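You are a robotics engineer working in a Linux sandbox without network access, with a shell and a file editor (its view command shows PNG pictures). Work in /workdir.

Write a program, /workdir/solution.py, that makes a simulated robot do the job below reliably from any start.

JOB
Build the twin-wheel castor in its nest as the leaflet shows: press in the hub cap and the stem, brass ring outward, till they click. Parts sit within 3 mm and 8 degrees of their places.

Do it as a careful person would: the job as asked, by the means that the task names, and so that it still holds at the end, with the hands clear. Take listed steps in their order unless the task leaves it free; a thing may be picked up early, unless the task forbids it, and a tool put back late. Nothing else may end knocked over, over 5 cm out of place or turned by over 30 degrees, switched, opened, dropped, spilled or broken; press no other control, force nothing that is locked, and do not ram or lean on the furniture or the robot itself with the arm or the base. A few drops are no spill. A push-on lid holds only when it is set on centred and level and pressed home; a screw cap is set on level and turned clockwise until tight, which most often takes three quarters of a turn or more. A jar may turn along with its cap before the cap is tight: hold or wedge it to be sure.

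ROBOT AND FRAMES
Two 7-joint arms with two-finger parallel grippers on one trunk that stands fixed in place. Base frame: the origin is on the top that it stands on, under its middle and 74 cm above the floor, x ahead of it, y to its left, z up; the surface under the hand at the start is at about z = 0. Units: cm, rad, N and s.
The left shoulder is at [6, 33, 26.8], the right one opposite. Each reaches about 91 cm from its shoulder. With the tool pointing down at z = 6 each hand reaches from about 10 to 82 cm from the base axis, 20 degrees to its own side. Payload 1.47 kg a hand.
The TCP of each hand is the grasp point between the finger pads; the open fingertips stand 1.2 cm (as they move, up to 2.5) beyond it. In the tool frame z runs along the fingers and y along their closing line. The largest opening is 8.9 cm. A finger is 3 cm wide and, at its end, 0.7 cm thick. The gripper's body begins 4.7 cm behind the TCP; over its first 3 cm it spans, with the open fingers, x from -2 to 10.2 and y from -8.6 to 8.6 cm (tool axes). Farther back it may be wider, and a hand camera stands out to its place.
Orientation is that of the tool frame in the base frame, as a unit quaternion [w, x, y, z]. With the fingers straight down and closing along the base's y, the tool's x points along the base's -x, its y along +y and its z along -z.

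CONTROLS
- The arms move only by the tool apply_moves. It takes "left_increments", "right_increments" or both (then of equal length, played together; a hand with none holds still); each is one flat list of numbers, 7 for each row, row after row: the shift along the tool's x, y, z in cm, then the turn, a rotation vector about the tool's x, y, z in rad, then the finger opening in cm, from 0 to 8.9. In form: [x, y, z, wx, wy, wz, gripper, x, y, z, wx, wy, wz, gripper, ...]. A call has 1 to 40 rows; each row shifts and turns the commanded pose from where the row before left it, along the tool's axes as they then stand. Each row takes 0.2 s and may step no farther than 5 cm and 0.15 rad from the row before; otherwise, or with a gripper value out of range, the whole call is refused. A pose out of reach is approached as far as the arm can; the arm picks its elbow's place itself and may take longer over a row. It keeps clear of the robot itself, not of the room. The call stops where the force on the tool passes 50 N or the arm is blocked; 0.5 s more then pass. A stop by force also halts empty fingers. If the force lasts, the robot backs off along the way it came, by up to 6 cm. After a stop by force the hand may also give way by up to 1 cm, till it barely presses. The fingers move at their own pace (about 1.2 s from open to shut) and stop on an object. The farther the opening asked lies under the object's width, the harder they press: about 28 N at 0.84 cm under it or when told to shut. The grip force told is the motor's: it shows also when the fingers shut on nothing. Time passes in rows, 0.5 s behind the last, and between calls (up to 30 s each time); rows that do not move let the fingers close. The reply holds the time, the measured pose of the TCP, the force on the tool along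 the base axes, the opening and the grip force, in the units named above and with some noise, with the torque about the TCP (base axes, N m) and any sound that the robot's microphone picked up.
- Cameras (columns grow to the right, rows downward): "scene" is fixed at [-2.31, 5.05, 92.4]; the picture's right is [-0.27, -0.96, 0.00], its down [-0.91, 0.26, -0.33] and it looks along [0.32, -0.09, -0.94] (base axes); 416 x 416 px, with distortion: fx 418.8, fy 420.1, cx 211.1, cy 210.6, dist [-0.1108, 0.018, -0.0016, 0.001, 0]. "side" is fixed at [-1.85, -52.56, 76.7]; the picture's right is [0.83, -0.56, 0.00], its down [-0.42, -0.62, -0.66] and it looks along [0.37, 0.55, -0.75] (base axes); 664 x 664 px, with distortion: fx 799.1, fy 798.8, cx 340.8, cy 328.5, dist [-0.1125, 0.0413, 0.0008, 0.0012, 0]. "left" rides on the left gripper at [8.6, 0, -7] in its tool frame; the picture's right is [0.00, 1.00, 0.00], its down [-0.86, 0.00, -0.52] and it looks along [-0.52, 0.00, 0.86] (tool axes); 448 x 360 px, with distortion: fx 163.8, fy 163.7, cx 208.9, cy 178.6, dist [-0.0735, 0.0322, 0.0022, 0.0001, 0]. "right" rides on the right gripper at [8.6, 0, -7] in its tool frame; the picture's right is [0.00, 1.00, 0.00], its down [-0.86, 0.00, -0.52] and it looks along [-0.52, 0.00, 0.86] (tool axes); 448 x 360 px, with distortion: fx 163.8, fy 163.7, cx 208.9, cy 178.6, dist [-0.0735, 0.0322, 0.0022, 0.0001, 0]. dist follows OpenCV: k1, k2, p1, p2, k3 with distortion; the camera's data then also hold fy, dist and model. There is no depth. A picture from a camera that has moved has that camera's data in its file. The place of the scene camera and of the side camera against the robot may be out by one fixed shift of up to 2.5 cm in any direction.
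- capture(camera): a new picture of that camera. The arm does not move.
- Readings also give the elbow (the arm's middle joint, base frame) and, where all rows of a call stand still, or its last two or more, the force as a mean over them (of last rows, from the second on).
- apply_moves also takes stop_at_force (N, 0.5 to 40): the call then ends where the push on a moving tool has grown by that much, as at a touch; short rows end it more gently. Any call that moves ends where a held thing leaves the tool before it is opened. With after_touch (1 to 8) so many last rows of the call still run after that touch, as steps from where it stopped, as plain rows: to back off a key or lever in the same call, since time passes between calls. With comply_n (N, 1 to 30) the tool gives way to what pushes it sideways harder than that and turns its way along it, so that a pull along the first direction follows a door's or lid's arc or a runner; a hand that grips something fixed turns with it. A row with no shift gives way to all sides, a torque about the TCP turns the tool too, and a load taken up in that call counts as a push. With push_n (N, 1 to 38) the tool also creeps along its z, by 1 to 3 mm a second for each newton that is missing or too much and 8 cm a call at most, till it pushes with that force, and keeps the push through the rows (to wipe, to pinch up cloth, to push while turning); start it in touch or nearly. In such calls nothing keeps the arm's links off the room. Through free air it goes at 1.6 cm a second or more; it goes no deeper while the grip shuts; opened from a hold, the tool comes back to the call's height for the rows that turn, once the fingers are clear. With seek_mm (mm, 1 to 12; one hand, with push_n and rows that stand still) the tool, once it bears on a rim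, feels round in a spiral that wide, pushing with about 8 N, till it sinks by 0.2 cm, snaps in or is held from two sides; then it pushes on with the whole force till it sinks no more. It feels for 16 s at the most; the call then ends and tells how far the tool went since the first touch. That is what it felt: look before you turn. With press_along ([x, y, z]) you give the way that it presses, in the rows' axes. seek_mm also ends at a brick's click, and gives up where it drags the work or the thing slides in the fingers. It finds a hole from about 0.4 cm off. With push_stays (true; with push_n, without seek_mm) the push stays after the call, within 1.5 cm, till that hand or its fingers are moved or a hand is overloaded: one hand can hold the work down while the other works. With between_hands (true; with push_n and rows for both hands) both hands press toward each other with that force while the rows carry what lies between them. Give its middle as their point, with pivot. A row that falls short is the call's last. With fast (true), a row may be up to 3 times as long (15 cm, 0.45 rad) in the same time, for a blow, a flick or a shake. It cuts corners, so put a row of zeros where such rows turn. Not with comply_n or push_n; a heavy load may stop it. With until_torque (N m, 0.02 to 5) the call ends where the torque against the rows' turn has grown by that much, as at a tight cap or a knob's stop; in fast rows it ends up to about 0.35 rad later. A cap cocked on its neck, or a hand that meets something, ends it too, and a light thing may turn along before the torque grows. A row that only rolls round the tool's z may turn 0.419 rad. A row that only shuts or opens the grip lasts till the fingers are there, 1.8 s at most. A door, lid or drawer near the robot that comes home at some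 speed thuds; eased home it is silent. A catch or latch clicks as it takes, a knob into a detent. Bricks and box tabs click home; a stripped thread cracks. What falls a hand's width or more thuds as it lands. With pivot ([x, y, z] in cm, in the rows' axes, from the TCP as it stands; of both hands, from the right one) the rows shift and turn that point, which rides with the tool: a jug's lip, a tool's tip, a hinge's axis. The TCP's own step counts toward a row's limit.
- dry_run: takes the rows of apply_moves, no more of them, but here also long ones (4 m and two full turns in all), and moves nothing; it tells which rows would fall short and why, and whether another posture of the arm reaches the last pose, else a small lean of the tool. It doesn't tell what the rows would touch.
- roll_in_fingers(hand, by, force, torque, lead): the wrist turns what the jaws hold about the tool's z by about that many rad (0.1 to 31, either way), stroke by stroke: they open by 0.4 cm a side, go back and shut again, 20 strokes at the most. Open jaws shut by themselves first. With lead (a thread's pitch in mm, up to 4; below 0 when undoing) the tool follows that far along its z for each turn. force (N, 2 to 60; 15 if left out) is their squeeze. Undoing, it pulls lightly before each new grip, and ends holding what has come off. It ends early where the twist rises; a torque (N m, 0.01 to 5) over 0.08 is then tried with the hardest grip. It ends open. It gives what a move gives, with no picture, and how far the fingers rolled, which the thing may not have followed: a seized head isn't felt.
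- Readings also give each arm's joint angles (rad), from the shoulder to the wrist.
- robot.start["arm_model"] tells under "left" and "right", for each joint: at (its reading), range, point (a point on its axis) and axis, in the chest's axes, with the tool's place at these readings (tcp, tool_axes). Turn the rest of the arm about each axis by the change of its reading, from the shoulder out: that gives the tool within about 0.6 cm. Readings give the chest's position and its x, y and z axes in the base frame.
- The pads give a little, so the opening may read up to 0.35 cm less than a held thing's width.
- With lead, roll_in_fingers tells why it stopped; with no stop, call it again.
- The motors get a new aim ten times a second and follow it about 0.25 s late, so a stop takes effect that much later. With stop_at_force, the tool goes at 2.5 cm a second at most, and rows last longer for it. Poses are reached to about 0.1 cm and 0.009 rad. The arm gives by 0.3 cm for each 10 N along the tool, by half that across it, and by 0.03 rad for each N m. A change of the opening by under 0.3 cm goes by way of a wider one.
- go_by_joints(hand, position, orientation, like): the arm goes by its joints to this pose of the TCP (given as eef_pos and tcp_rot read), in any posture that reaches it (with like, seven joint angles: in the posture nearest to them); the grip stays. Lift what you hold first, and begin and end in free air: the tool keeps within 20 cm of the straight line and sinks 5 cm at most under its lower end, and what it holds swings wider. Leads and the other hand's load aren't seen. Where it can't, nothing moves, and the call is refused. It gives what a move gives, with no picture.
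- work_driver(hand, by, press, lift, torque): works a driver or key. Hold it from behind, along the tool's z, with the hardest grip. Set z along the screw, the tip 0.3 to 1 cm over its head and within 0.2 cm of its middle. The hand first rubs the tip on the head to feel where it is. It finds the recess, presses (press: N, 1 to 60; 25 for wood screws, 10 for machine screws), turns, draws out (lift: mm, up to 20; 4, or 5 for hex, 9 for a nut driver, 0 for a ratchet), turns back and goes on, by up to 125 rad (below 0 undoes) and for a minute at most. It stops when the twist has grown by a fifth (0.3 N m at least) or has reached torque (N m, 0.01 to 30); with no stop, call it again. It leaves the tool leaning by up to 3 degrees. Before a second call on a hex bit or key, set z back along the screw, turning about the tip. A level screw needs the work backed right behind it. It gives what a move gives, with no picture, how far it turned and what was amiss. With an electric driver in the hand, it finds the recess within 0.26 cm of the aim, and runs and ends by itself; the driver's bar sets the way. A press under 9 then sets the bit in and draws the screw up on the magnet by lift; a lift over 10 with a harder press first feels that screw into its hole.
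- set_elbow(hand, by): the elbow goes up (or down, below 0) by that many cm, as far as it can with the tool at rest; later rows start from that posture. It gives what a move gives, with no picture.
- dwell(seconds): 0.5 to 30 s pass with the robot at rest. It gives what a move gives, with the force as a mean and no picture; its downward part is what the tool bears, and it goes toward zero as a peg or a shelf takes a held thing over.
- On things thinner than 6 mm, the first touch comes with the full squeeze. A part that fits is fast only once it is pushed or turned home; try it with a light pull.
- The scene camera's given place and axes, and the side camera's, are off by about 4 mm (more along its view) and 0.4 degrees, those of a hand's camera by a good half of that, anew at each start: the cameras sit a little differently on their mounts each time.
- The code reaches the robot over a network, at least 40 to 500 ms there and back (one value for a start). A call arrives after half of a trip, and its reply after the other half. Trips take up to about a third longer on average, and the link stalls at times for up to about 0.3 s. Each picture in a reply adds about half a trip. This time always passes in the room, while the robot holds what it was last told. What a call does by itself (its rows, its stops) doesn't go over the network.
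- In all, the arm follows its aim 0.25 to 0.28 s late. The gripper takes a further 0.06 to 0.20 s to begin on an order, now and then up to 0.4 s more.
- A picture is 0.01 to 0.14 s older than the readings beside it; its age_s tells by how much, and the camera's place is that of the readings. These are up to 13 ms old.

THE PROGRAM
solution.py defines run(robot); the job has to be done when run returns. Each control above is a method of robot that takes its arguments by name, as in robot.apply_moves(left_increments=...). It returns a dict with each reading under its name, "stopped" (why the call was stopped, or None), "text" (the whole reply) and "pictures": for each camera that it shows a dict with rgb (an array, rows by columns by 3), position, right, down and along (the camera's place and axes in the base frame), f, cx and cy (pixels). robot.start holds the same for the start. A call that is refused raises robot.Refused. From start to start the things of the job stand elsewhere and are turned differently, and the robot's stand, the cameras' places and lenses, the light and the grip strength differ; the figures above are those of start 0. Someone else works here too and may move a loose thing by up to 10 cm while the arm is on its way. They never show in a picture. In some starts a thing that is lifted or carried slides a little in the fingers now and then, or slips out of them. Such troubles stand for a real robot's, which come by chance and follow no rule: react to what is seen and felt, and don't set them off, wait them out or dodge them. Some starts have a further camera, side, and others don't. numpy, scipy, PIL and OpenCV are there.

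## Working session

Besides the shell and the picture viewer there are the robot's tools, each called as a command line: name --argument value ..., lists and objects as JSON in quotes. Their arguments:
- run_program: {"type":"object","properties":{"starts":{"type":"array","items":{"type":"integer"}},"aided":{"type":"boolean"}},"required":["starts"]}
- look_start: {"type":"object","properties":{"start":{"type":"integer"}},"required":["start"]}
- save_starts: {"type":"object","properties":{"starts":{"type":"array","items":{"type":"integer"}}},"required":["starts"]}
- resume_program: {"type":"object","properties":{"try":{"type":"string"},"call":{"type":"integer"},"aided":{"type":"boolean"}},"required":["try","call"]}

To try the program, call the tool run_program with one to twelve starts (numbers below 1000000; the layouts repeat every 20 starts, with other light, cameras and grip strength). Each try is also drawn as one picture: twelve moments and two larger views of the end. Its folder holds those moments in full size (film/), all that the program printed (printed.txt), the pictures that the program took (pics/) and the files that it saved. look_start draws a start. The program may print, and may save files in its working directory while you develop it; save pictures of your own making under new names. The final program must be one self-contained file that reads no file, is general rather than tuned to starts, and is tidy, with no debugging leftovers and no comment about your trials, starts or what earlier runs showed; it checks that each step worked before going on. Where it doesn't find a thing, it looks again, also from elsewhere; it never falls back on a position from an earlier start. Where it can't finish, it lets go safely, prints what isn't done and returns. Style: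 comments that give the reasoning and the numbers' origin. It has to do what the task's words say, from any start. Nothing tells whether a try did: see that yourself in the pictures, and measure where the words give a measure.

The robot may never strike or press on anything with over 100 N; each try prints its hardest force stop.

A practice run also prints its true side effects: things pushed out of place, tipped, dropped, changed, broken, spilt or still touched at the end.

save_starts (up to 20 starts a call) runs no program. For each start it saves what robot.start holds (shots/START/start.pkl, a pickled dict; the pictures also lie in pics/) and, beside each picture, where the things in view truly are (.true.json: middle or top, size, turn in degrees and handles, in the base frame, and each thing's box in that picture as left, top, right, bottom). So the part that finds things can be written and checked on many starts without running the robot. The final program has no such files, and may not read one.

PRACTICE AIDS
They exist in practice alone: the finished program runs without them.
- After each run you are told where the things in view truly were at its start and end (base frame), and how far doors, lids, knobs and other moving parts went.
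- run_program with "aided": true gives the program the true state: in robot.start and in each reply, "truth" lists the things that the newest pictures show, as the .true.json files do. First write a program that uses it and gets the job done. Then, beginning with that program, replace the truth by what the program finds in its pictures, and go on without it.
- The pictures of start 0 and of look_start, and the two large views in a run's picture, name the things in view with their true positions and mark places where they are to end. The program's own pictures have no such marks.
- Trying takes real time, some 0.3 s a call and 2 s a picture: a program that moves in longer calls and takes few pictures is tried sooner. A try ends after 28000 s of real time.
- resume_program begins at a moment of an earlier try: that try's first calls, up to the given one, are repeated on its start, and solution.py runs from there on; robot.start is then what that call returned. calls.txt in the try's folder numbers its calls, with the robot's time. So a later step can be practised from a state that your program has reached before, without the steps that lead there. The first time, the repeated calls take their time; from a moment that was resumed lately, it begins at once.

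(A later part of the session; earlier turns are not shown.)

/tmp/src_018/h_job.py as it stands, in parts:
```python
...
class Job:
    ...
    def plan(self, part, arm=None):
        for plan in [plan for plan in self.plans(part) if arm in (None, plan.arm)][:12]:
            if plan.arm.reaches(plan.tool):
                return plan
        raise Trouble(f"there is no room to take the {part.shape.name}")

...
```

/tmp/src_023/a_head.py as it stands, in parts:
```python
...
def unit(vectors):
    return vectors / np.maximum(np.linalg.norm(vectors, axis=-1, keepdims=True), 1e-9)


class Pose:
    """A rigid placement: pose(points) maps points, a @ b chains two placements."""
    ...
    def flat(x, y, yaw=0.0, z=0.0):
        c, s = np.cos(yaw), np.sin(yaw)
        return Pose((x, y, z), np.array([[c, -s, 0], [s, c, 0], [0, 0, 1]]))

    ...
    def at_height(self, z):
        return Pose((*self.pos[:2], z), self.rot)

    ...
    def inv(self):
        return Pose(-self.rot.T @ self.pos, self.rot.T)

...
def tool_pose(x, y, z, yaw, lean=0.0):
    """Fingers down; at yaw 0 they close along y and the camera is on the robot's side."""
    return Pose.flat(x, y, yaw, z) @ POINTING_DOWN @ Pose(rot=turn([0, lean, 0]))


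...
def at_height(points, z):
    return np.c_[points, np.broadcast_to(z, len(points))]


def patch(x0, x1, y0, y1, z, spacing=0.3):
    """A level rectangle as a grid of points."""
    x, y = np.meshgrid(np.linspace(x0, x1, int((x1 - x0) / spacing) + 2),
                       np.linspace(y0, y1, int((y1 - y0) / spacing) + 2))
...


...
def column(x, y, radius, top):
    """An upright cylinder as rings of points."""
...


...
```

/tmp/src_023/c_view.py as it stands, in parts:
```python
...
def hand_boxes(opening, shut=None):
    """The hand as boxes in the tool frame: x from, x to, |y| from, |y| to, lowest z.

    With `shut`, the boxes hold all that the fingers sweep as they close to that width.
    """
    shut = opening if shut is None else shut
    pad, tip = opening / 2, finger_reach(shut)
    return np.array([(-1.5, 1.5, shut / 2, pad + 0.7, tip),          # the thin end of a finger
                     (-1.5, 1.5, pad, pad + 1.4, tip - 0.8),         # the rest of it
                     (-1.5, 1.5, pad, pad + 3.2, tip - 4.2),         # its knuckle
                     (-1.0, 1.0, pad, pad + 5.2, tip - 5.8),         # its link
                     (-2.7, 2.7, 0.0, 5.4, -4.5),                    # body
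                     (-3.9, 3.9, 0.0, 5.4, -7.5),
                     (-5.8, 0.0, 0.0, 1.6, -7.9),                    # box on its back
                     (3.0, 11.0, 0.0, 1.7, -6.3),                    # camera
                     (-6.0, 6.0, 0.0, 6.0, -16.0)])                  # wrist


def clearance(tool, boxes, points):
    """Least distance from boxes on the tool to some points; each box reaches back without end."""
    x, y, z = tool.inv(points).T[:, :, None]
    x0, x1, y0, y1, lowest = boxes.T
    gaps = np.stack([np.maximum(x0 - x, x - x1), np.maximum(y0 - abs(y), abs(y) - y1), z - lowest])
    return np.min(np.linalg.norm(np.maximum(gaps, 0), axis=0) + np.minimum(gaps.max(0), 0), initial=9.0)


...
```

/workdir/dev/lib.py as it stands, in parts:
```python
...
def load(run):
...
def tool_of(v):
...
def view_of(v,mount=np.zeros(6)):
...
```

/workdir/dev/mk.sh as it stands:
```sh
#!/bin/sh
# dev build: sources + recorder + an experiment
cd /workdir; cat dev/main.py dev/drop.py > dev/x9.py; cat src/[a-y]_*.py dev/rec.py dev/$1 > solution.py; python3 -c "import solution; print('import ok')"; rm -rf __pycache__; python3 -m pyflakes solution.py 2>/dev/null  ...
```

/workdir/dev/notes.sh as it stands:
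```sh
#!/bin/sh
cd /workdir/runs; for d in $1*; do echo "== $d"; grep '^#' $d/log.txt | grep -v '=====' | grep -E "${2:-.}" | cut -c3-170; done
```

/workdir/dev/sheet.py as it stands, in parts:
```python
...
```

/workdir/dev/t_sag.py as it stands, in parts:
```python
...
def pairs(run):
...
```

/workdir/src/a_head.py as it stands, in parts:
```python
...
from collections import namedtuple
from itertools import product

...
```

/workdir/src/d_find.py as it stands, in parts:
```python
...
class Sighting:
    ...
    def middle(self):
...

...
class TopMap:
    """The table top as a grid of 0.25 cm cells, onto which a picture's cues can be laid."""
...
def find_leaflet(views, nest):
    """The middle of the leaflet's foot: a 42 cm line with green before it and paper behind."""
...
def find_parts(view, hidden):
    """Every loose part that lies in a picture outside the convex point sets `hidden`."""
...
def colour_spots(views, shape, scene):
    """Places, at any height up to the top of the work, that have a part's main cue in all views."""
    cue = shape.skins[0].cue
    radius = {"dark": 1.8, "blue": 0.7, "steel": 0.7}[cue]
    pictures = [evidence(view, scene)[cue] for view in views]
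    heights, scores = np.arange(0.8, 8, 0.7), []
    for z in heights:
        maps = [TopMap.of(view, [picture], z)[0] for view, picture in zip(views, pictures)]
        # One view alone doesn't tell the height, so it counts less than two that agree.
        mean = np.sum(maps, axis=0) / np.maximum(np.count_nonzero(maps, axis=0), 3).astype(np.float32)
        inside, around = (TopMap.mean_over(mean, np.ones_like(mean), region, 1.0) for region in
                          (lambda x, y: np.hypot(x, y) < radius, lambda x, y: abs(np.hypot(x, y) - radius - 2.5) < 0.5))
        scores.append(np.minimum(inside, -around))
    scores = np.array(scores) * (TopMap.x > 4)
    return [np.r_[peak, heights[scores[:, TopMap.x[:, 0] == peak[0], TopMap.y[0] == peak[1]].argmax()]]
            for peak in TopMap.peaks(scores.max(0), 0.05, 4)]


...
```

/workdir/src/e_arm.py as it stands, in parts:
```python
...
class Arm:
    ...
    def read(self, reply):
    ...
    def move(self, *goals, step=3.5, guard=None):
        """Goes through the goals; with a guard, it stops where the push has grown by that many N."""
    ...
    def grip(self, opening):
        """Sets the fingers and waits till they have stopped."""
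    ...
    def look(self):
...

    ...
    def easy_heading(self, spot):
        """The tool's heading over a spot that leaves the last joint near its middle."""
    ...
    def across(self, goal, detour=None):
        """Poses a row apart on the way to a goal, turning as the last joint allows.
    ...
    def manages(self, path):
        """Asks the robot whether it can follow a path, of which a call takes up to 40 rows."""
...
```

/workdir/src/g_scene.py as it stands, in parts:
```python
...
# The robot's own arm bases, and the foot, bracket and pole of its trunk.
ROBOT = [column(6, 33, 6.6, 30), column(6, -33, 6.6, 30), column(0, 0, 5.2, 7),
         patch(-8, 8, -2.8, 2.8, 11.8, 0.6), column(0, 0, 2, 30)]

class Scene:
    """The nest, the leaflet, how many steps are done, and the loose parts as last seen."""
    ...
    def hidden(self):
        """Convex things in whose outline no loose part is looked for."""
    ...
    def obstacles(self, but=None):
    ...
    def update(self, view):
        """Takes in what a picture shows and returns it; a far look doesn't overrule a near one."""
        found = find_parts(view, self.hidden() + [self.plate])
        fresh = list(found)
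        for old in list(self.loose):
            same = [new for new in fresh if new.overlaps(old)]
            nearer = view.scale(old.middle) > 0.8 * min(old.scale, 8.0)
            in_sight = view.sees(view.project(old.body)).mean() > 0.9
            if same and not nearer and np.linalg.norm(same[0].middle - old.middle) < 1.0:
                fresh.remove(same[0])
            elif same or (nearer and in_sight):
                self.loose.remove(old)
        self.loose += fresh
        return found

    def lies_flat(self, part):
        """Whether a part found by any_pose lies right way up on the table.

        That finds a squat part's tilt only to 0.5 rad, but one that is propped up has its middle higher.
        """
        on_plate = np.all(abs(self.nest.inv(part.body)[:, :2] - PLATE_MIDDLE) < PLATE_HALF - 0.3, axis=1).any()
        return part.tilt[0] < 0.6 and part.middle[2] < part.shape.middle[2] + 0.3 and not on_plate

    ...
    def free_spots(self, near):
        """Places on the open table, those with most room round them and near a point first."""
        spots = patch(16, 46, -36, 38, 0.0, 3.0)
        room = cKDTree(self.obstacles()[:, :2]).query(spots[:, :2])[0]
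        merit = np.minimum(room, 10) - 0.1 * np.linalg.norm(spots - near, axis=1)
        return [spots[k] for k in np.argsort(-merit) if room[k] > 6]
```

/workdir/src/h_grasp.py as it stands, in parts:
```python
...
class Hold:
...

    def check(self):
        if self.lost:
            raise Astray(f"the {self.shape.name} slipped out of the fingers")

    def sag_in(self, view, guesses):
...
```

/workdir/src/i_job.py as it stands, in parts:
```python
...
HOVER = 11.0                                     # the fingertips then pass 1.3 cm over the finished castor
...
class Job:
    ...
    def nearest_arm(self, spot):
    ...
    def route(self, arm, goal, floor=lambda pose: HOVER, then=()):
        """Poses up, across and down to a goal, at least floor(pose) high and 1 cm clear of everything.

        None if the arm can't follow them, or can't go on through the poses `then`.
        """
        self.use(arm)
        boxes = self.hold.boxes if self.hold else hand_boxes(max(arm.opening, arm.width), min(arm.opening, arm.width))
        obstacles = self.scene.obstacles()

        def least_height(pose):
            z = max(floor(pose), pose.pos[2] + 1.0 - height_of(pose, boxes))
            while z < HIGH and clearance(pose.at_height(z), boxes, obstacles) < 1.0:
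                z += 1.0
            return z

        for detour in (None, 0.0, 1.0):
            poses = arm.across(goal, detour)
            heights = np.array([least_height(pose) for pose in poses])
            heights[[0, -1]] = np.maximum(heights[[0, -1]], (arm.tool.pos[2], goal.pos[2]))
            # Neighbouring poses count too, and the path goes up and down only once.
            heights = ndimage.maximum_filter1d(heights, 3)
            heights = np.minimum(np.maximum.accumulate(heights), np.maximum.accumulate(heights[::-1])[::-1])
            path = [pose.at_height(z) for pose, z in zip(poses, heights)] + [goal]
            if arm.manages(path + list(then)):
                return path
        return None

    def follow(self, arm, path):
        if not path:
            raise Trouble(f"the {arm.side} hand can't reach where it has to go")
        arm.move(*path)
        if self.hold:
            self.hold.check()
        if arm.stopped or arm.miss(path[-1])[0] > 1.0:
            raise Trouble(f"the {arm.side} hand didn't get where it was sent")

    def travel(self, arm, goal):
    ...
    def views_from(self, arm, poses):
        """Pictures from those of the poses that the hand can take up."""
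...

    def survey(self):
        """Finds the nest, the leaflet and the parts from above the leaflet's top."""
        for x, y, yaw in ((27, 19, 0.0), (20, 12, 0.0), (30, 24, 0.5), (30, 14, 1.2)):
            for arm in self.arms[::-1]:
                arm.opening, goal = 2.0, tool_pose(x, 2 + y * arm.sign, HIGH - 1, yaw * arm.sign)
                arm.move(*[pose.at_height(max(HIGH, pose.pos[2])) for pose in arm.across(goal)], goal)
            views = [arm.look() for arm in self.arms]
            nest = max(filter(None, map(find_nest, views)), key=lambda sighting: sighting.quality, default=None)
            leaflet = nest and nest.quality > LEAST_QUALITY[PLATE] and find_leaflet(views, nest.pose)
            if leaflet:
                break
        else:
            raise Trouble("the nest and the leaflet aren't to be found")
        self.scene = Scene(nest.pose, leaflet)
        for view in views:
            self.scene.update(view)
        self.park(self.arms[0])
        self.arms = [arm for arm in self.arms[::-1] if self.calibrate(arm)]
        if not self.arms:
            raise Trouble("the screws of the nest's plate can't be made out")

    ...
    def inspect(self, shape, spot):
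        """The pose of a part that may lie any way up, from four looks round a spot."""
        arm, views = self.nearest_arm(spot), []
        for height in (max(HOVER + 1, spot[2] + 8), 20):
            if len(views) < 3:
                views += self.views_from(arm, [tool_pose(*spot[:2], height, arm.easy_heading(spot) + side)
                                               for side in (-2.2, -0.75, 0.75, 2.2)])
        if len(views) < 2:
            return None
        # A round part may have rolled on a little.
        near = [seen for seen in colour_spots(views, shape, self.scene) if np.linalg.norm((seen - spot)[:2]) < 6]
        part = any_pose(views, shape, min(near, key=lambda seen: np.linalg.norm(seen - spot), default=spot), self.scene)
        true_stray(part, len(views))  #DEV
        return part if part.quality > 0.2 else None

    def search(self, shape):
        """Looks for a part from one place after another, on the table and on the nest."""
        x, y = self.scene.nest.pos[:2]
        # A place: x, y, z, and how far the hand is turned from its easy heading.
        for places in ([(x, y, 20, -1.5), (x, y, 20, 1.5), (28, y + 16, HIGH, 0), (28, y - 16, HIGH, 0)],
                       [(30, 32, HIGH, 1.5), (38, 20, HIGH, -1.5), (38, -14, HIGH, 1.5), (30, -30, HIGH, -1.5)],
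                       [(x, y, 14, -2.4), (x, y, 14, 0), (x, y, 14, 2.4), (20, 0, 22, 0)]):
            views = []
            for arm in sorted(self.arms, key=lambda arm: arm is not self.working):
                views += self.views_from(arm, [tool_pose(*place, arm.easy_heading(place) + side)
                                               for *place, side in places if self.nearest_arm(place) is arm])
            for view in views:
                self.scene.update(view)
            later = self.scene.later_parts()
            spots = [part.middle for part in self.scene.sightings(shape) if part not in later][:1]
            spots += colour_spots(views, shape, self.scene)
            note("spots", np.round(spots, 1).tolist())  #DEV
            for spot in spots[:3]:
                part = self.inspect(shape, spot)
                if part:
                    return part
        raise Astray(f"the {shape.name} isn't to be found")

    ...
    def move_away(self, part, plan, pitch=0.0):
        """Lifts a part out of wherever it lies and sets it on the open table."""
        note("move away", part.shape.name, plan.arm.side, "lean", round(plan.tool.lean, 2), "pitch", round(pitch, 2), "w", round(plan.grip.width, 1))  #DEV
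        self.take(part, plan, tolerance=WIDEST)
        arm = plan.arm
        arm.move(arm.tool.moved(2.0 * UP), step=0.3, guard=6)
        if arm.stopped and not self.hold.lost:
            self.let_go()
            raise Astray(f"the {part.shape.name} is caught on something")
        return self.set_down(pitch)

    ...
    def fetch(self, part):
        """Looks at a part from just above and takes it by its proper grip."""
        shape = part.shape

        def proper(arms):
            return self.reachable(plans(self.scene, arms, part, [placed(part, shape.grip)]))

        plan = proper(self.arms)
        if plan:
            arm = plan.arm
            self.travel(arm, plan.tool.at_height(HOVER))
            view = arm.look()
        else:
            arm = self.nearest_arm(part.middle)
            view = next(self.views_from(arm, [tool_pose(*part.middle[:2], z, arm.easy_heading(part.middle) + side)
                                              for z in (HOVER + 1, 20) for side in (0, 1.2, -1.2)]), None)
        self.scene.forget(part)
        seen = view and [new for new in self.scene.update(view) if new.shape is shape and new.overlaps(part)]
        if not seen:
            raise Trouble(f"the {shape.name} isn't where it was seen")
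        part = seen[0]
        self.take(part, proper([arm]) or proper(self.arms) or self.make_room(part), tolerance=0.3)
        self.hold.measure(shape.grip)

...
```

```bash
cd /workdir; python3 - <<'E'
def sub(p,*pairs):
    s=open(p).read()
    for a,b in zip(pairs[::2],pairs[1::2]):
        assert a in s,(p,a[:60])
        s=s.replace(a,b)
    open(p,'w').write(s)
sub('src/c_view.py','''                     (-6.0, 6.0, 0.0, 6.0, -16.0)])                  # wrist''','''                     (-6.0, 6.0, 0.0, 3.5, -16.0),                   # wrist, which is round
                     (-3.5, 3.5, 0.0, 6.0, -16.0)])''')
sub('src/g_scene.py','''ROBOT = [column(6, 33, 6.6, 30), column(6, -33, 6.6, 30), column(0, 0, 5.2, 7),
         patch(-8, 8, -2.8, 2.8, 11.8, 0.6), column(0, 0, 2, 30)]''','''ROBOT = [column(6, y, radius, top) for y in (33, -33) for radius, top in ((6.6, 2), (5.4, 30))]
ROBOT += [column(0, 0, 5.2, 7), patch(-8, 8, -2.8, 2.8, 11.8, 0.6), column(0, 0, 2, 30)]''',
'''        """Places on the open table, those with most room round them and near a point first."""
        spots = patch(16, 46, -36, 38, 0.0, 3.0)
''','''        """Places on the open table, those with most room round them and near a point first."""
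        spots = patch(16, 46, -36, 38, 0.0, 3.0)
        # Nearer to its shoulder, an arm is folded too far to take a part from every side.
        spots = spots[np.hypot(spots[:, 0] - 6, abs(spots[:, 1]) - 33) > 25]
''',
'''    def lies_flat(self, part):''','''    def may_lie(self, x, y, z):
        """Where a part's middle can be: on the table before the robot, and higher up only on the nest."""
        on_nest = np.hypot(x - self.nest.pos[0], y - self.nest.pos[1]) < 10
        return (abs(x - 31) < 25) & (abs(y - 2) < 48) & ((z < 3.2) | on_nest)

    def lies_flat(self, part):''',
'''        found = find_parts(view, self.hidden() + [self.plate])
''','''        found = [part for part in find_parts(view, self.hidden() + [self.plate]) if self.may_lie(*part.middle)]
''')
sub('src/d_find.py','''        scores.append(np.minimum(inside, -around))
    scores = np.array(scores) * (TopMap.x > 4)
''','''        scores.append(np.minimum(inside, -around) * scene.may_lie(TopMap.x, TopMap.y, z))
    scores = np.array(scores)
''')
sub('src/h_grasp.py','''    def check(self):
        if self.lost:''','''    def check(self):
        if abs(self.arm.width - self.width) > 0.3:
            self.arm.grip(0)                     # the fingers may still be closing
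        if self.lost:''')
sub('src/i_job.py','''        for detour in (None, 0.0, 1.0):
            poses = arm.across(goal, detour)
''','''        def path_by(detour):
            poses = arm.across(goal, detour)
''','''            path = [pose.at_height(z) for pose, z in zip(poses, heights)] + [goal]
            if arm.manages(path + list(then)):
                return path
        return None
''','''            return [pose.at_height(z) for pose, z in zip(poses, heights)] + [goal]

        # A detour is worth a few cm of height.
        paths = sorted(map(path_by, (None, 0.0, 1.0)), key=lambda path: max(pose.pos[2] for pose in path) + 0.4 * len(path))
        return next((path for path in paths if arm.manages(path + list(then))), None)
''',
'''        arm.move(*path)
        if self.hold:
            self.hold.check()
        if arm.stopped or arm.miss''','''        arm.move(*path)
        stopped = arm.stopped
        if self.hold:
            self.hold.check()
        if stopped or arm.miss''',
'''    def survey(self):''','''    def views_round(self, spot, sides):
        """A close picture of a spot for each turn of the hand, from further off where there's no room above it."""
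        arm = self.nearest_arm(spot)
        inward = unit(np.array([30, 8 * arm.sign]) - spot[:2])
        for side in sides:
            places = [spot[:2] + off * inward for off in (0, 4, 8, 12)]
            yield from islice(self.views_from(arm, [tool_pose(*place, max(HOVER + 1, spot[2] + 8),
                                                              arm.easy_heading(place) + side) for place in places]), 1)

    def survey(self):''',
'''        arm, views = self.nearest_arm(spot), []
        for height in (max(HOVER + 1, spot[2] + 8), 20):
            if len(views) < 3:
                views += self.views_from(arm, [tool_pose(*spot[:2], height, arm.easy_heading(spot) + side)
                                               for side in (-2.2, -0.75, 0.75, 2.2)])
''','''        views = list(self.views_round(spot, (-2.2, -0.75, 0.75, 2.2)))
''',
'''return part if part.quality > 0.2 else None''','''return part if part.quality > 0.2 and self.scene.may_lie(*part.middle) else None''',
'''            for spot in spots[:3]:
                part = self.inspect(shape, spot)
                if part:
                    return part
''','''            for _ in range(min(len(spots), 3)):
                part = spots and self.inspect(shape, spots[0])
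                if part:
                    return part
                spots = [spot for spot in spots if np.linalg.norm((spot - spots[0])[:2]) > 4]
''',
'''            arm = self.nearest_arm(part.middle)
            view = next(self.views_from(arm, [tool_pose(*part.middle[:2], z, arm.easy_heading(part.middle) + side)
                                              for z in (HOVER + 1, 20) for side in (0, 1.2, -1.2)]), None)
''','''            view = next(self.views_round(part.middle, (1.5, -1.5, 0)), None)
''',
'''            arm = plan.arm
            self.travel(arm, plan.tool.at_height(HOVER))
            view = arm.look()
''','''            self.travel(plan.arm, plan.tool.at_height(HOVER))
            view = plan.arm.look()
''',
'''proper([arm]) or proper(self.arms)''','''proper([self.working]) or proper(self.arms)''')
sub('src/a_head.py','from itertools import product','from itertools import islice, product')
E
dev/mk.sh main.py; cd dev; python3 - <<'E'
from lib import *
# time of route computation
d=load('026_start7'); V=[view_of(r) for r in d['views'][:2]]; n=Pose.flat(28,7); sc=Scene(n,find_leaflet(V,n))
for v in V: sc.update(v)
ob=sc.obstacles(); print(len(ob)); t=time.time()
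for k in range(50): clearance(tool_pose(30,0,11,0),hand_boxes(5),ob)
print((time.time()-t)/50)
E
```

```text
import ok
7927
0.005950126647949219
```

```bash
cd /workdir; cat > dev/sub.py <<'E'
def sub(p,*pairs):
    p='/workdir/'+p; s=open(p).read()
    for a,b in zip(pairs[::2],pairs[1::2]):
        assert a in s,(p,a[:60])
        s=s.replace(a,b)
    open(p,'w').write(s)
E
cd dev; python3 - <<'E'
from sub import sub
sub('src/c_view.py','''    x, y, z = tool.inv(points).T[:, :, None]
''','''    local = tool.inv(points)
    x, y, z = local[(abs(local[:, 0]) < 14) & (abs(local[:, 1]) < 13)].T[:, :, None]
''')
E
./mk.sh main.py
```

```text
import ok
```

run_program --starts '[2,7,11,12,13,14,16,17,18,19]' --aided true

```text
start 2: the program ran to its end; ended at 534 s after 386 calls; force stops 0; side effects: none; picture: runs/027_start2/film.png
truly, at the start (base frame, cm): axle pin middle [16.7, 4.3, 3.0], turned 138.0 degrees; tyred wheel middle [33.8, 18.2, 0.8], turned 133.0 degrees; tyred wheel middle [10.5, -9.8, 0.8], turned -178.0 degrees; castor fork middle [17.0, 17.7, 0.9], turned 117.0 degrees; hub cap middle [21.6, -13.7, 0.6], turned 59.0 degrees; castor stem middle [10.0, -18.5, 0.7], turned -33.0 degrees; leaflet middle [49.8, -8.5, 13.3], turned -87.0 degrees
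truly, at the end (base frame, cm): axle pin middle [23.0, -2.9, 3.7], turned 105.0 degrees; tyred wheel middle [23.0, -2.9, 5.3], turned 109.0 degrees; tyred wheel middle [23.0, -2.9, 2.0], turned -163.0 degrees; castor fork middle [23.4, -4.1, 3.6], turned 100.0 degrees; hub cap middle [23.0, -2.9, 6.7], turned 73.0 degrees; castor stem middle [24.7, -7.6, 3.6], turned 0.0 degrees
Step 2: the wheel slipped out of the fingers.
Step 4: the fingers met something beside the wheel.
Step 6: there was no room to take the stem.
The castor is built.

start 7: the program ran to its end; ended at 1049 s after 682 calls; force stops 0; side effects: none; picture: runs/027_start7/film.png
truly, at the start (base frame, cm): axle pin middle [18.6, 10.9, 3.0], turned 27.0 degrees; tyred wheel middle [23.6, 17.8, 0.8], turned 47.0 degrees; tyred wheel middle [22.2, -14.4, 0.8], turned 36.0 degrees; castor fork middle [19.2, 31.0, 0.9], turned 111.0 degrees; hub cap middle [11.6, 11.9, 0.6], turned -65.0 degrees; castor stem middle [27.6, -2.2, 0.7], turned 1.0 degrees; leaflet middle [50.0, -3.0, 13.3], turned -72.0 degrees
truly, at the end (base frame, cm): axle pin middle [28.0, 6.9, 3.7], turned 13.0 degrees; tyred wheel middle [28.0, 6.9, 2.0], turned 17.0 degrees; tyred wheel middle [28.0, 6.9, 5.3], turned 62.0 degrees; castor fork middle [28.5, 5.7, 3.7], turned 129.0 degrees; hub cap middle [28.0, 6.9, 6.7], turned -65.0 degrees; castor stem middle [28.8, -1.4, 2.1], turned 37.0 degrees
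Step 3: the fork slipped out of the fingers.
Step 6: the stem slipped out of the fingers.
Step 6: there is no room to take the fallen stem.
Step 6: there is no room to take the fallen stem.
Step 6: there is no room to take the fallen stem.
Step 6: there is no room to take the fallen stem.
Step 6: there is no room to take the fallen stem.
Step 6: there is no room to take the fallen stem.
Step 6: there is no room to take the fallen stem.
Not put in: stem.

start 11: the program ran to its end; ended at 975 s after 1872 calls; force stops 0; side effects: none; picture: runs/027_start11/film.png
truly, at the start (base frame, cm): axle pin middle [36.3, 22.2, 3.0], turned -164.0 degrees; tyred wheel middle [13.9, 7.7, 0.8], turned -115.0 degrees; tyred wheel middle [21.4, -29.6, 0.8], turned -90.0 degrees; castor fork middle [28.6, 12.4, 0.9], turned 79.0 degrees; hub cap middle [19.1, -10.3, 0.6], turned -63.0 degrees; castor stem middle [31.7, -7.4, 0.7], turned -38.0 degrees; leaflet middle [51.5, 8.7, 13.3], turned -91.0 degrees
truly, at the end (base frame, cm): axle pin middle [28.1, 2.0, 3.7], turned 137.0 degrees; tyred wheel middle [28.1, 2.0, 2.0], turned -130.0 degrees; tyred wheel middle [21.4, -29.6, 0.8], turned -90.0 degrees; castor fork middle [28.5, 0.7, 3.7], turned 126.0 degrees; hub cap middle [19.1, -10.3, 0.6], turned -63.0 degrees; castor stem middle [31.7, -7.4, 0.7], turned -38.0 degrees
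Step 4: there was no room to take the wheel.
Step 4: there was no room to take the wheel.
Step 4: there was no room to take the wheel.
Step 4: there was no room to take the wheel.
Step 4: there was no room to take the wheel.
Step 4: there was no room to take the wheel.
Step 4: there was no room to take the wheel.
Step 4: there was no room to take the wheel.
Not put in: wheel, hub cap, stem.

start 12: the program ran to its end; ended at 1499 s after 2196 calls; force stops 0; side effects: none; picture: runs/027_start12/film.png
truly, at the start (base frame, cm): axle pin middle [28.3, 32.0, 3.0], turned 145.0 degrees; tyred wheel middle [46.9, 29.0, 0.8], turned 166.0 degrees; tyred wheel middle [22.5, -27.8, 0.8], turned 156.0 degrees; castor fork middle [35.3, 26.6, 0.9], turned 105.0 degrees; hub cap middle [26.3, -13.6, 0.6], turned -29.0 degrees; castor stem middle [27.1, -5.1, 0.7], turned 12.0 degrees; leaflet middle [49.8, -4.9, 13.3], turned -98.0 degrees
truly, at the end (base frame, cm): axle pin middle [33.0, 2.0, 3.7], turned 85.0 degrees; tyred wheel middle [33.0, 2.0, 2.0], turned 76.0 degrees; tyred wheel middle [22.5, -27.8, 0.8], turned 156.0 degrees; castor fork middle [33.5, 0.7, 3.7], turned 129.0 degrees; hub cap middle [26.3, -13.6, 0.6], turned -29.0 degrees; castor stem middle [27.1, -5.1, 0.7], turned 12.0 degrees
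Step 4: there was no room to take the wheel.
Step 4: there was no room to take the wheel.
Step 4: there was no room to take the wheel.
Step 4: there was no room to take the wheel.
Step 4: there was no room to take the wheel.
Step 4: there was no room to take the wheel.
Step 4: there was no room to take the wheel.
Step 4: there was no room to take the wheel.
Not put in: wheel, hub cap, stem.

start 13: the program ran to its end; ended at 706 s after 567 calls; force stops 0; side effects: none; picture: runs/027_start13/film.png
truly, at the start (base frame, cm): axle pin middle [26.1, 6.4, 3.0], turned -156.0 degrees; tyred wheel middle [31.6, 26.1, 0.8], turned 91.0 degrees; tyred wheel middle [12.8, 2.8, 0.8], turned 22.0 degrees; castor fork middle [18.8, 41.3, 0.9], turned 152.0 degrees; hub cap middle [37.2, -14.1, 0.6], turned -68.0 degrees; castor stem middle [36.0, -3.4, 0.7], turned -42.0 degrees; leaflet middle [54.3, 23.4, 13.3], turned -75.0 degrees
truly, at the end (base frame, cm): axle pin middle [28.0, 17.1, 3.7], turned 158.0 degrees; tyred wheel middle [28.0, 17.0, 5.3], turned 91.0 degrees; tyred wheel middle [28.0, 17.0, 2.0], turned 66.0 degrees; castor fork middle [28.5, 15.8, 3.6], turned 96.0 degrees; hub cap middle [28.0, 17.1, 6.7], turned -125.0 degrees; castor stem middle [29.7, 12.4, 3.6], turned -1.0 degrees
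Step 3: the fingers shut at 0.0 cm, not on the fork.
Step 3: the left hand didn't get where it was sent.
Step 5: the right hand can't reach where it has to go.
Step 5: the right hand can't reach where it has to go.
Step 5: the right hand can't reach where it has to go.
Step 5: the right hand can't reach where it has to go.
The castor is built.

start 14: the program ran to its end; ended at 719 s after 390 calls; force stops 0; side effects: none; picture: runs/027_start14/film.png
truly, at the start (base frame, cm): axle pin middle [13.7, 16.1, 3.0], turned 168.0 degrees; tyred wheel middle [27.2, 15.7, 0.8], turned 176.0 degrees; tyred wheel middle [26.6, -2.8, 0.8], turned -102.0 degrees; castor fork middle [35.8, 30.5, 0.9], turned 133.0 degrees; hub cap middle [25.8, 7.2, 0.6], turned 1.0 degrees; castor stem middle [40.2, 2.9, 0.7], turned -25.0 degrees; leaflet middle [54.3, 12.7, 13.3], turned -87.0 degrees
truly, at the end (base frame, cm): tyred wheel middle [33.0, 7.1, 2.0], turned 163.0 degrees; tyred wheel middle [33.0, 7.1, 5.3], turned -72.0 degrees; castor fork middle [33.5, 5.9, 3.6], turned 98.0 degrees; hub cap middle [33.0, 7.1, 6.7], turned 105.0 degrees; castor stem middle [34.9, 2.5, 3.6], turned 1.0 degrees
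Step 5: the hub cap has slid in the fingers.
Step 6: there was no room to take the stem.
The castor is built.

start 16: the program ran to its end; ended at 369 s after 270 calls; force stops 0; side effects: none; picture: runs/027_start16/film.png
truly, at the start (base frame, cm): axle pin middle [41.7, 0.0, 3.0], turned -67.0 degrees; tyred wheel middle [32.0, 10.6, 0.8], turned 178.0 degrees; tyred wheel middle [38.6, -23.2, 0.8], turned 61.0 degrees; castor fork middle [37.1, 24.4, 0.9], turned 90.0 degrees; hub cap middle [23.7, -8.2, 0.6], turned 151.0 degrees; castor stem middle [35.1, -15.6, 0.7], turned 17.0 degrees; leaflet middle [60.6, 2.7, 13.3], turned -78.0 degrees
truly, at the end (base frame, cm): axle pin middle [32.9, 2.1, 3.7], turned -59.0 degrees; tyred wheel middle [32.9, 2.1, 5.3], turned 175.0 degrees; tyred wheel middle [33.0, 2.1, 2.0], turned 102.0 degrees; castor fork middle [33.4, 0.9, 3.6], turned 96.0 degrees; hub cap middle [32.9, 2.1, 6.7], turned 155.0 degrees; castor stem middle [34.7, -2.6, 3.6], turned 1.0 degrees
The castor is built.

start 17: the program ran to its end; ended at 390 s after 276 calls; force stops 0; side effects: none; picture: runs/027_start17/film.png
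truly, at the start (base frame, cm): axle pin middle [24.6, -6.6, 3.0], turned -124.0 degrees; tyred wheel middle [40.2, -20.7, 0.8], turned 163.0 degrees; tyred wheel middle [41.1, -6.5, 0.8], turned -112.0 degrees; castor fork middle [32.9, 10.0, 0.9], turned 136.0 degrees; hub cap middle [15.5, 0.1, 0.6], turned -43.0 degrees; castor stem middle [24.5, -16.5, 0.7], turned 3.0 degrees; leaflet middle [58.7, -9.3, 13.3], turned -95.0 degrees
truly, at the end (base frame, cm): axle pin middle [32.9, -7.9, 3.7], turned -99.0 degrees; tyred wheel middle [33.0, -7.9, 5.3], turned 166.0 degrees; tyred wheel middle [32.9, -7.9, 2.0], turned -27.0 degrees; castor fork middle [33.4, -9.1, 3.6], turned 106.0 degrees; hub cap middle [32.9, -7.9, 6.7], turned 12.0 degrees; castor stem middle [34.7, -12.6, 3.6], turned 0.0 degrees
Step 4: the fingers shut at 0.0 cm, not on the wheel.
The castor is built.

start 18: the program ran to its end; ended at 377 s after 256 calls; force stops 0; side effects: none; picture: runs/027_start18/film.png
truly, at the start (base frame, cm): axle pin middle [21.6, 20.0, 3.0], turned 124.0 degrees; tyred wheel middle [33.7, 3.4, 0.8], turned 69.0 degrees; tyred wheel middle [27.8, -19.6, 0.8], turned -172.0 degrees; castor fork middle [31.3, 15.1, 0.9], turned 135.0 degrees; hub cap middle [16.5, -12.9, 0.6], turned 91.0 degrees; castor stem middle [33.8, -21.8, 0.7], turned -24.0 degrees; leaflet middle [58.4, -9.1, 13.3], turned -104.0 degrees
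truly, at the end (base frame, cm): axle pin middle [33.0, -7.9, 3.7], turned 96.0 degrees; tyred wheel middle [33.0, -7.9, 2.0], turned 39.0 degrees; tyred wheel middle [33.0, -7.9, 5.3], turned -111.0 degrees; castor fork middle [33.5, -9.1, 3.6], turned 95.0 degrees; hub cap middle [33.0, -7.9, 6.7], turned 92.0 degrees; castor stem middle [34.7, -12.6, 3.6], turned -1.0 degrees; swivel disc middle [34.9, 82.8, 0.4], turned -87.0 degrees; armrest sleeve middle [46.4, 82.5, 8.1], turned -87.0 degrees
The castor is built.

start 19: the program ran to its end; ended at 2312 s after 1154 calls; force stops 0; side effects: none; picture: runs/027_start19/film.png
truly, at the start (base frame, cm): axle pin middle [16.9, 29.6, 3.0], turned 43.0 degrees; tyred wheel middle [20.5, 6.7, 0.8], turned 31.0 degrees; tyred wheel middle [11.3, 0.2, 0.8], turned -128.0 degrees; castor fork middle [28.6, 21.9, 0.9], turned 158.0 degrees; hub cap middle [13.1, 17.9, 0.6], turned -132.0 degrees; castor stem middle [27.9, -3.2, 0.7], turned -14.0 degrees; leaflet middle [47.2, 2.5, 13.3], turned -95.0 degrees
truly, at the end (base frame, cm): axle pin middle [28.0, 7.0, 3.7], turned -2.0 degrees; tyred wheel middle [28.0, 7.0, 2.0], turned -58.0 degrees; tyred wheel middle [5.6, -6.8, 0.8], turned -135.0 degrees; castor fork middle [28.5, 5.7, 3.7], turned 132.0 degrees; hub cap middle [13.1, 17.9, 0.6], turned -132.0 degrees; castor stem middle [27.9, -3.2, 0.7], turned -14.0 degrees
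Step 3: the fork isn't where it was seen.
Step 3: the fork isn't where it was seen.
Step 4: the fingers shut at 0.0 cm, not on the wheel.
Step 4: the wheel isn't to be found.
Step 4: the wheel isn't to be found.
Step 4: the wheel isn't to be found.
Step 4: the wheel isn't to be found.
Step 4: the wheel isn't to be found.
Step 4: the wheel isn't to be found.
Step 4: the wheel isn't to be found.
Not put in: wheel, hub cap, stem.
```

```bash
cd /workdir; f(){ sed 's/; it does with.*//; s/right hand\|left hand//; s/ (1 is at the shoulder)//; s/ F\[.*j7/ j7/; s/would fall short//' | cut -c1-${1:-230}; }; for s in 11 12; do echo "== $s"; grep -A2000 -m1 'took fork' runs/027_start$s/log.txt | grep dry_r | f | sed 's/^[0-9]* //; s/[0-9]*r d\[.*\] g[0-9.]* //; s/: row [0-9, ]*(row [0-9]*//' | sort | uniq -c | sort -rn | head -6; done; echo == 13; grep -B4 -m2 "can't reach\|didn't get" runs/027_start13/log.txt | f 330;  grep 'took hub' runs/027_start13/log.txt; echo == 19; grep -B6 -m1 "isn't where" runs/027_start19/log.txt | f; dev/notes.sh 027_start14 'inhand hub'; dev/notes.sh 027_start7 stray | tail -2
```

```text
== 11
    380 dry_r r  |  : joint 2, 4 at its end; short by 1.0 cm and 0.0 rad; another posture of the arm reaches the last pose)
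    201 dry_r r  |  : joint 2, 4 at its end; short by 1.5 cm and 0.0 rad; another posture of the arm reaches the last pose)
    154 dry_r r  |  : joint 2, 4 at its end; short by 1.6 cm and 0.0 rad; another posture of the arm reaches the last pose)
    145 dry_r r  |  : joint 2, 4 at its end; short by 1.1 cm and 0.0 rad; another posture of the arm reaches the last pose)
    137 dry_r r  |  : joint 2, 4 at its end; short by 1.7 cm and 0.0 rad; another posture of the arm reaches the last pose)
     94 dry_r r  |  : joint 2, 4 at its end; short by 1.9 cm and 0.0 rad; another posture of the arm reaches the last pose)
== 12
    332 dry_r r  |  : the arm would meet the robot's body; short by 5.3 cm and 0.0 rad; another posture of the arm reaches the last pose)
    299 dry_r r  |  : the arm would meet the robot's body; short by 5.4 cm and 0.0 rad; another posture of the arm reaches the last pose)
    265 dry_r r  |  : the arm would meet the robot's body; short by 5.2 cm and 0.0 rad; another posture of the arm reaches the last pose)
    141 dry_r r  |  : the arm would meet the robot's body; short by 5.5 cm and 0.0 rad; another posture of the arm reaches the last pose)
     78 dry_r r  |  : the arm would meet the robot's body; short by 5.1 cm and 0.0 rad; another posture of the arm reaches the last pose)
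     65 dry_r r  | every row is in reach
== 13
250 captu l  | view 24
# took fork left yaw 141 lean -0.0 open 0.0 x -0.33 near-far [-0.01 -0.04] q 0.82 w 4.87
251 dry_r l  13r d[31.68, 5.69, -7.95] g0.0 | every row is in reach
252 apply l  9r d[19.71, 6.91, -8.25] g0.0 t278.5 p[20.66, 41.09, 5.6] yaw129.8 z[-0.002, -0.004] j7 -0.55 |  out of reach, approached as far as the arm can: row 4 (row 4: joint 2, 4 at its end; short by 1.5 cm and 0.035 rad)
# TROUBLE the  didn't get where it was sent
--
# inhand hub cap [ 0.04 -0.01  0.05] tilt 0 sag 0.01 1.0 w 2.37
354 dry_r r  5r d[9.59, -1.85, 0.34] g0.0 |  : row 3, 4 (row 3: joint 1 at its end; short by 1.4 cm and 0.017 rad; another posture of the arm reaches the last pose)
355 dry_r r  18r d[9.75, -1.03, 0.34] g0.0 |  : row 16, 17 (row 16: joint 1 at its end; short by 1.4 cm and 0.0 rad; another posture of the arm reaches the last pose)
356 dry_r r  18r d[9.85, -0.33, 0.34] g0.0 |  : row 16, 17 (row 16: joint 1 at its end; short by 1.4 cm and 0.0 rad; another posture of the arm reaches the last pose)
# TROUBLE the  can't reach where it has to go
# took hub cap right yaw -105 lean 0.0 open 0.0 x -0.04 near-far [-0.02 -0.03] q 0.6 w 2.37
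# took hub cap right yaw -90 lean 0.0 open 0.0 x 0.04 near-far [-0.06 -0.05] q 0.46 w 2.38
# took hub cap right yaw -90 lean 0.0 open 0.0 x 0.03 near-far [-0.01  0.04] q 0.43 w 2.38
# took hub cap right yaw -90 lean -0.0 open 0.0 x -0.08 near-far [-0.07  0.01] q 0.49 w 2.4
# took hub cap right yaw -135 lean 0.0 open 0.0 x -0.09 near-far [-0.07  0.06] q 0.34 w 2.36
== 19
# ===== fork
123 dry_r l  12r d[-13.82, -5.92, 0.44] g6.8 | every row is in reach
124 dry_r l  10r d[-13.82, -5.92, 0.98] g6.8 | every row is in reach
125 apply l  10r d[-13.82, -5.92, 0.98] g6.8 t184.7 p[27.81, 22.66, 11.09] yaw144.3 z[-0.003, 0.003] j7 0.17
126 dwell l  t185.8 p[27.83, 22.64, 11.1] yaw144.1 z[-0.003, 0.003] j7 0.17
127 captu l  | view 21
# TROUBLE the fork isn't where it was seen
== 027_start14
inhand hub cap [0.01 0.05 0.03] tilt 0 sag -0.05 0.46 w 2.39
inhand hub cap [ 0.08 -0.    0.01] tilt 0 sag 0.0 0.92 w 2.36
stray stem v 99 4 q 0.45 [31.2  0.4  0.2] tilt 4 true ([28.8, -1.4, 2.1], 0)
stray stem v 108 4 q 0.33 [28.5 12.9  0.3] tilt 3 true ([28.8, -1.4, 2.1], 0)
```

```bash
cd /workdir; python3 - <<'E'
import pickle,numpy as np
d=pickle.load(open('shots/0/start.pkl','rb'))
m=d['arm_model']
print(m.keys()); 
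for k,v in m['right'].items(): print(k,v)
print([k for k in d])
E
```

```text
dict_keys(['left', 'right'])
at [1.18176, -0.79866, -0.87773, 2.34363, -0.59271, 1.4104, -2.55115]
range [[-3.05433, 3.05433], [-2.02458, 2.05949], [-3.05433, 3.05433], [-0.05236, 3.15905], [-3.05433, 3.05433], [-1.65806, 3.10669], [-3.05433, 3.05433]]
point [[6.0, -33.0, 0.0], [6.0, -33.0, 0.0], [-1.96, -52.42, 20.45], [2.66, -51.79, 22.85], [34.02, -36.01, 23.73], [34.02, -36.01, 23.73], [40.34, -31.78, 14.03]]
axis [[0.0, 0.0, 1.0], [-0.9253, 0.3793, 0.0], [-0.2717, -0.6629, 0.6977], [-0.3875, 0.739, 0.5512], [0.8204, 0.5492, -0.1595], [-0.5563, 0.831, -0.0004], [0.0003, -0.0002, -1.0]]
slides [False, False, False, False, False, False, False]
tcp [40.34, -31.78, -0.95]
tool_axes [[-1.0, 0.0004, -0.0003], [0.0004, 1.0, -0.0002], [0.0003, -0.0002, -1.0]]
['stopped', 'text', 'time_s', 'left_eef_pos', 'left_tcp_rot', 'left_wrist_force', 'left_wrist_torque', 'left_width', 'left_finger_force', 'left_joint angles', 'left_elbow', 'right_eef_pos', 'right_tcp_rot', 'right_wrist_force', 'right_wrist_torque', 'right_width', 'right_finger_force', 'right_joint angles', 'right_elbow', 'chest position', 'chest axes', 'pictures', 'arm_model']
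```

```bash
cd /workdir/dev; python3 - <<'E'
from lib import *
def show(run,sel):
    d=load(run); print(run)
    for i,r in enumerate(d['views']):
        s=r['side']; t=tool_of(r); dist=np.hypot(t.pos[0]-6,abs(t.pos[1])-33)
        if sel(i,s,dist,t): print(' ',i,s[0],t.pos.round(0),'d',round(dist,1),'yaw',round(np.degrees(t.yaw)),np.round(r['reading'][s+'_joint angles'],2).tolist(),np.round(r['reading'][s+'_elbow']).tolist())
show('027_start11',lambda i,s,d,t:i<3 or (i<30 and s=='right' and i%2))
show('027_start7',lambda i,s,d,t:d<16 and t.pos[2]<4)
show('027_start13',lambda i,s,d,t:(d<16 and t.pos[2]<4) or 33<i<37)
show('027_start12',lambda i,s,d,t:d<19 and i<28)
E
```

```text
027_start11
  0 l [27. 21. 29.] d 24.1 yaw 0 [0.29, -0.86, 0.16, 2.53, 0.12, 1.46, -2.76] [-12.0, 38.0, 50.0]
  1 r [ 27. -17.  29.] d 26.4 yaw 0 [1.31, -0.86, -0.45, 2.47, -0.34, 1.48, -2.11] [3.0, -52.0, 49.0]
  2 r [29.  1. 17.] d 38.8 yaw -20 [1.46, -0.13, -0.46, 2.35, -0.07, 0.91, -1.75] [9.0, -32.0, 57.0]
  3 r [28.  2. 10.] d 38.6 yaw -20 [1.45, 0.02, -0.46, 2.43, 0.01, 0.7, -1.81] [9.0, -28.0, 56.0]
  5 r [29.  2. 17.] d 38.7 yaw 160 [1.29, -0.12, -0.29, 2.34, -0.05, 0.92, 1.38] [8.0, -32.0, 56.0]
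  7 r [28.  2. 10.] d 38.7 yaw 70 [1.21, 0.01, -0.21, 2.44, -0.0, 0.69, 2.91] [9.0, -28.0, 56.0]
  25 r [ 23. -26.  12.] d 18.1 yaw -71 [1.12, -1.4, -0.82, 3.06, -0.81, 1.46, -0.84] [-3.0, -60.0, 35.0]
  27 r [ 23. -26.  12.] d 18.4 yaw -71 [1.13, -1.39, -0.83, 3.05, -0.81, 1.45, -0.84] [-3.0, -60.0, 36.0]
  29 r [ 23. -26.  12.] d 18.3 yaw -71 [1.13, -1.39, -0.83, 3.06, -0.81, 1.44, -0.84] [-3.0, -60.0, 36.0]
027_start7
  22 l [19. 32.  3.] d 12.7 yaw 118 [1.0, -0.78, -0.89, 3.16, -0.93, 1.12, -0.04] [-1.0, 51.0, 50.0]
  37 r [20. 28.  3.] d 14.6 yaw -59 [1.55, 0.77, -0.25, 1.55, 0.23, 0.85, -0.91] [8.0, -9.0, 44.0]
027_start13
  34 r [ 37. -14.  11.] d 36.4 yaw -90 [1.93, -0.72, -1.35, 2.52, -0.86, 1.01, -0.38] [17.0, -48.0, 50.0]
  35 r [ 37. -14.   3.] d 36.5 yaw -105 [2.22, -0.59, -1.78, 2.56, -0.99, 0.71, -0.05] [20.0, -44.0, 51.0]
  36 r [29.  7. 11.] d 34.6 yaw -95 [2.92, -0.59, -1.78, 2.18, -0.72, 0.96, 0.08] [24.0, -32.0, 50.0]
027_start12
  25 r [ 23. -28.  12.] d 17.8 yaw -77 [2.7, 1.43, -2.31, 3.07, 0.83, 1.48, -2.19] [-18.0, -17.0, 35.0]
  26 r [ 23. -28.  12.] d 17.8 yaw -77 [2.69, 1.43, -2.32, 3.06, 0.82, 1.49, -2.19] [-18.0, -17.0, 35.0]
  27 r [ 22. -28.  12.] d 17.3 yaw -77 [2.69, 1.51, -2.29, 3.07, 0.85, 1.56, -2.2] [-19.0, -17.0, 32.0]
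```

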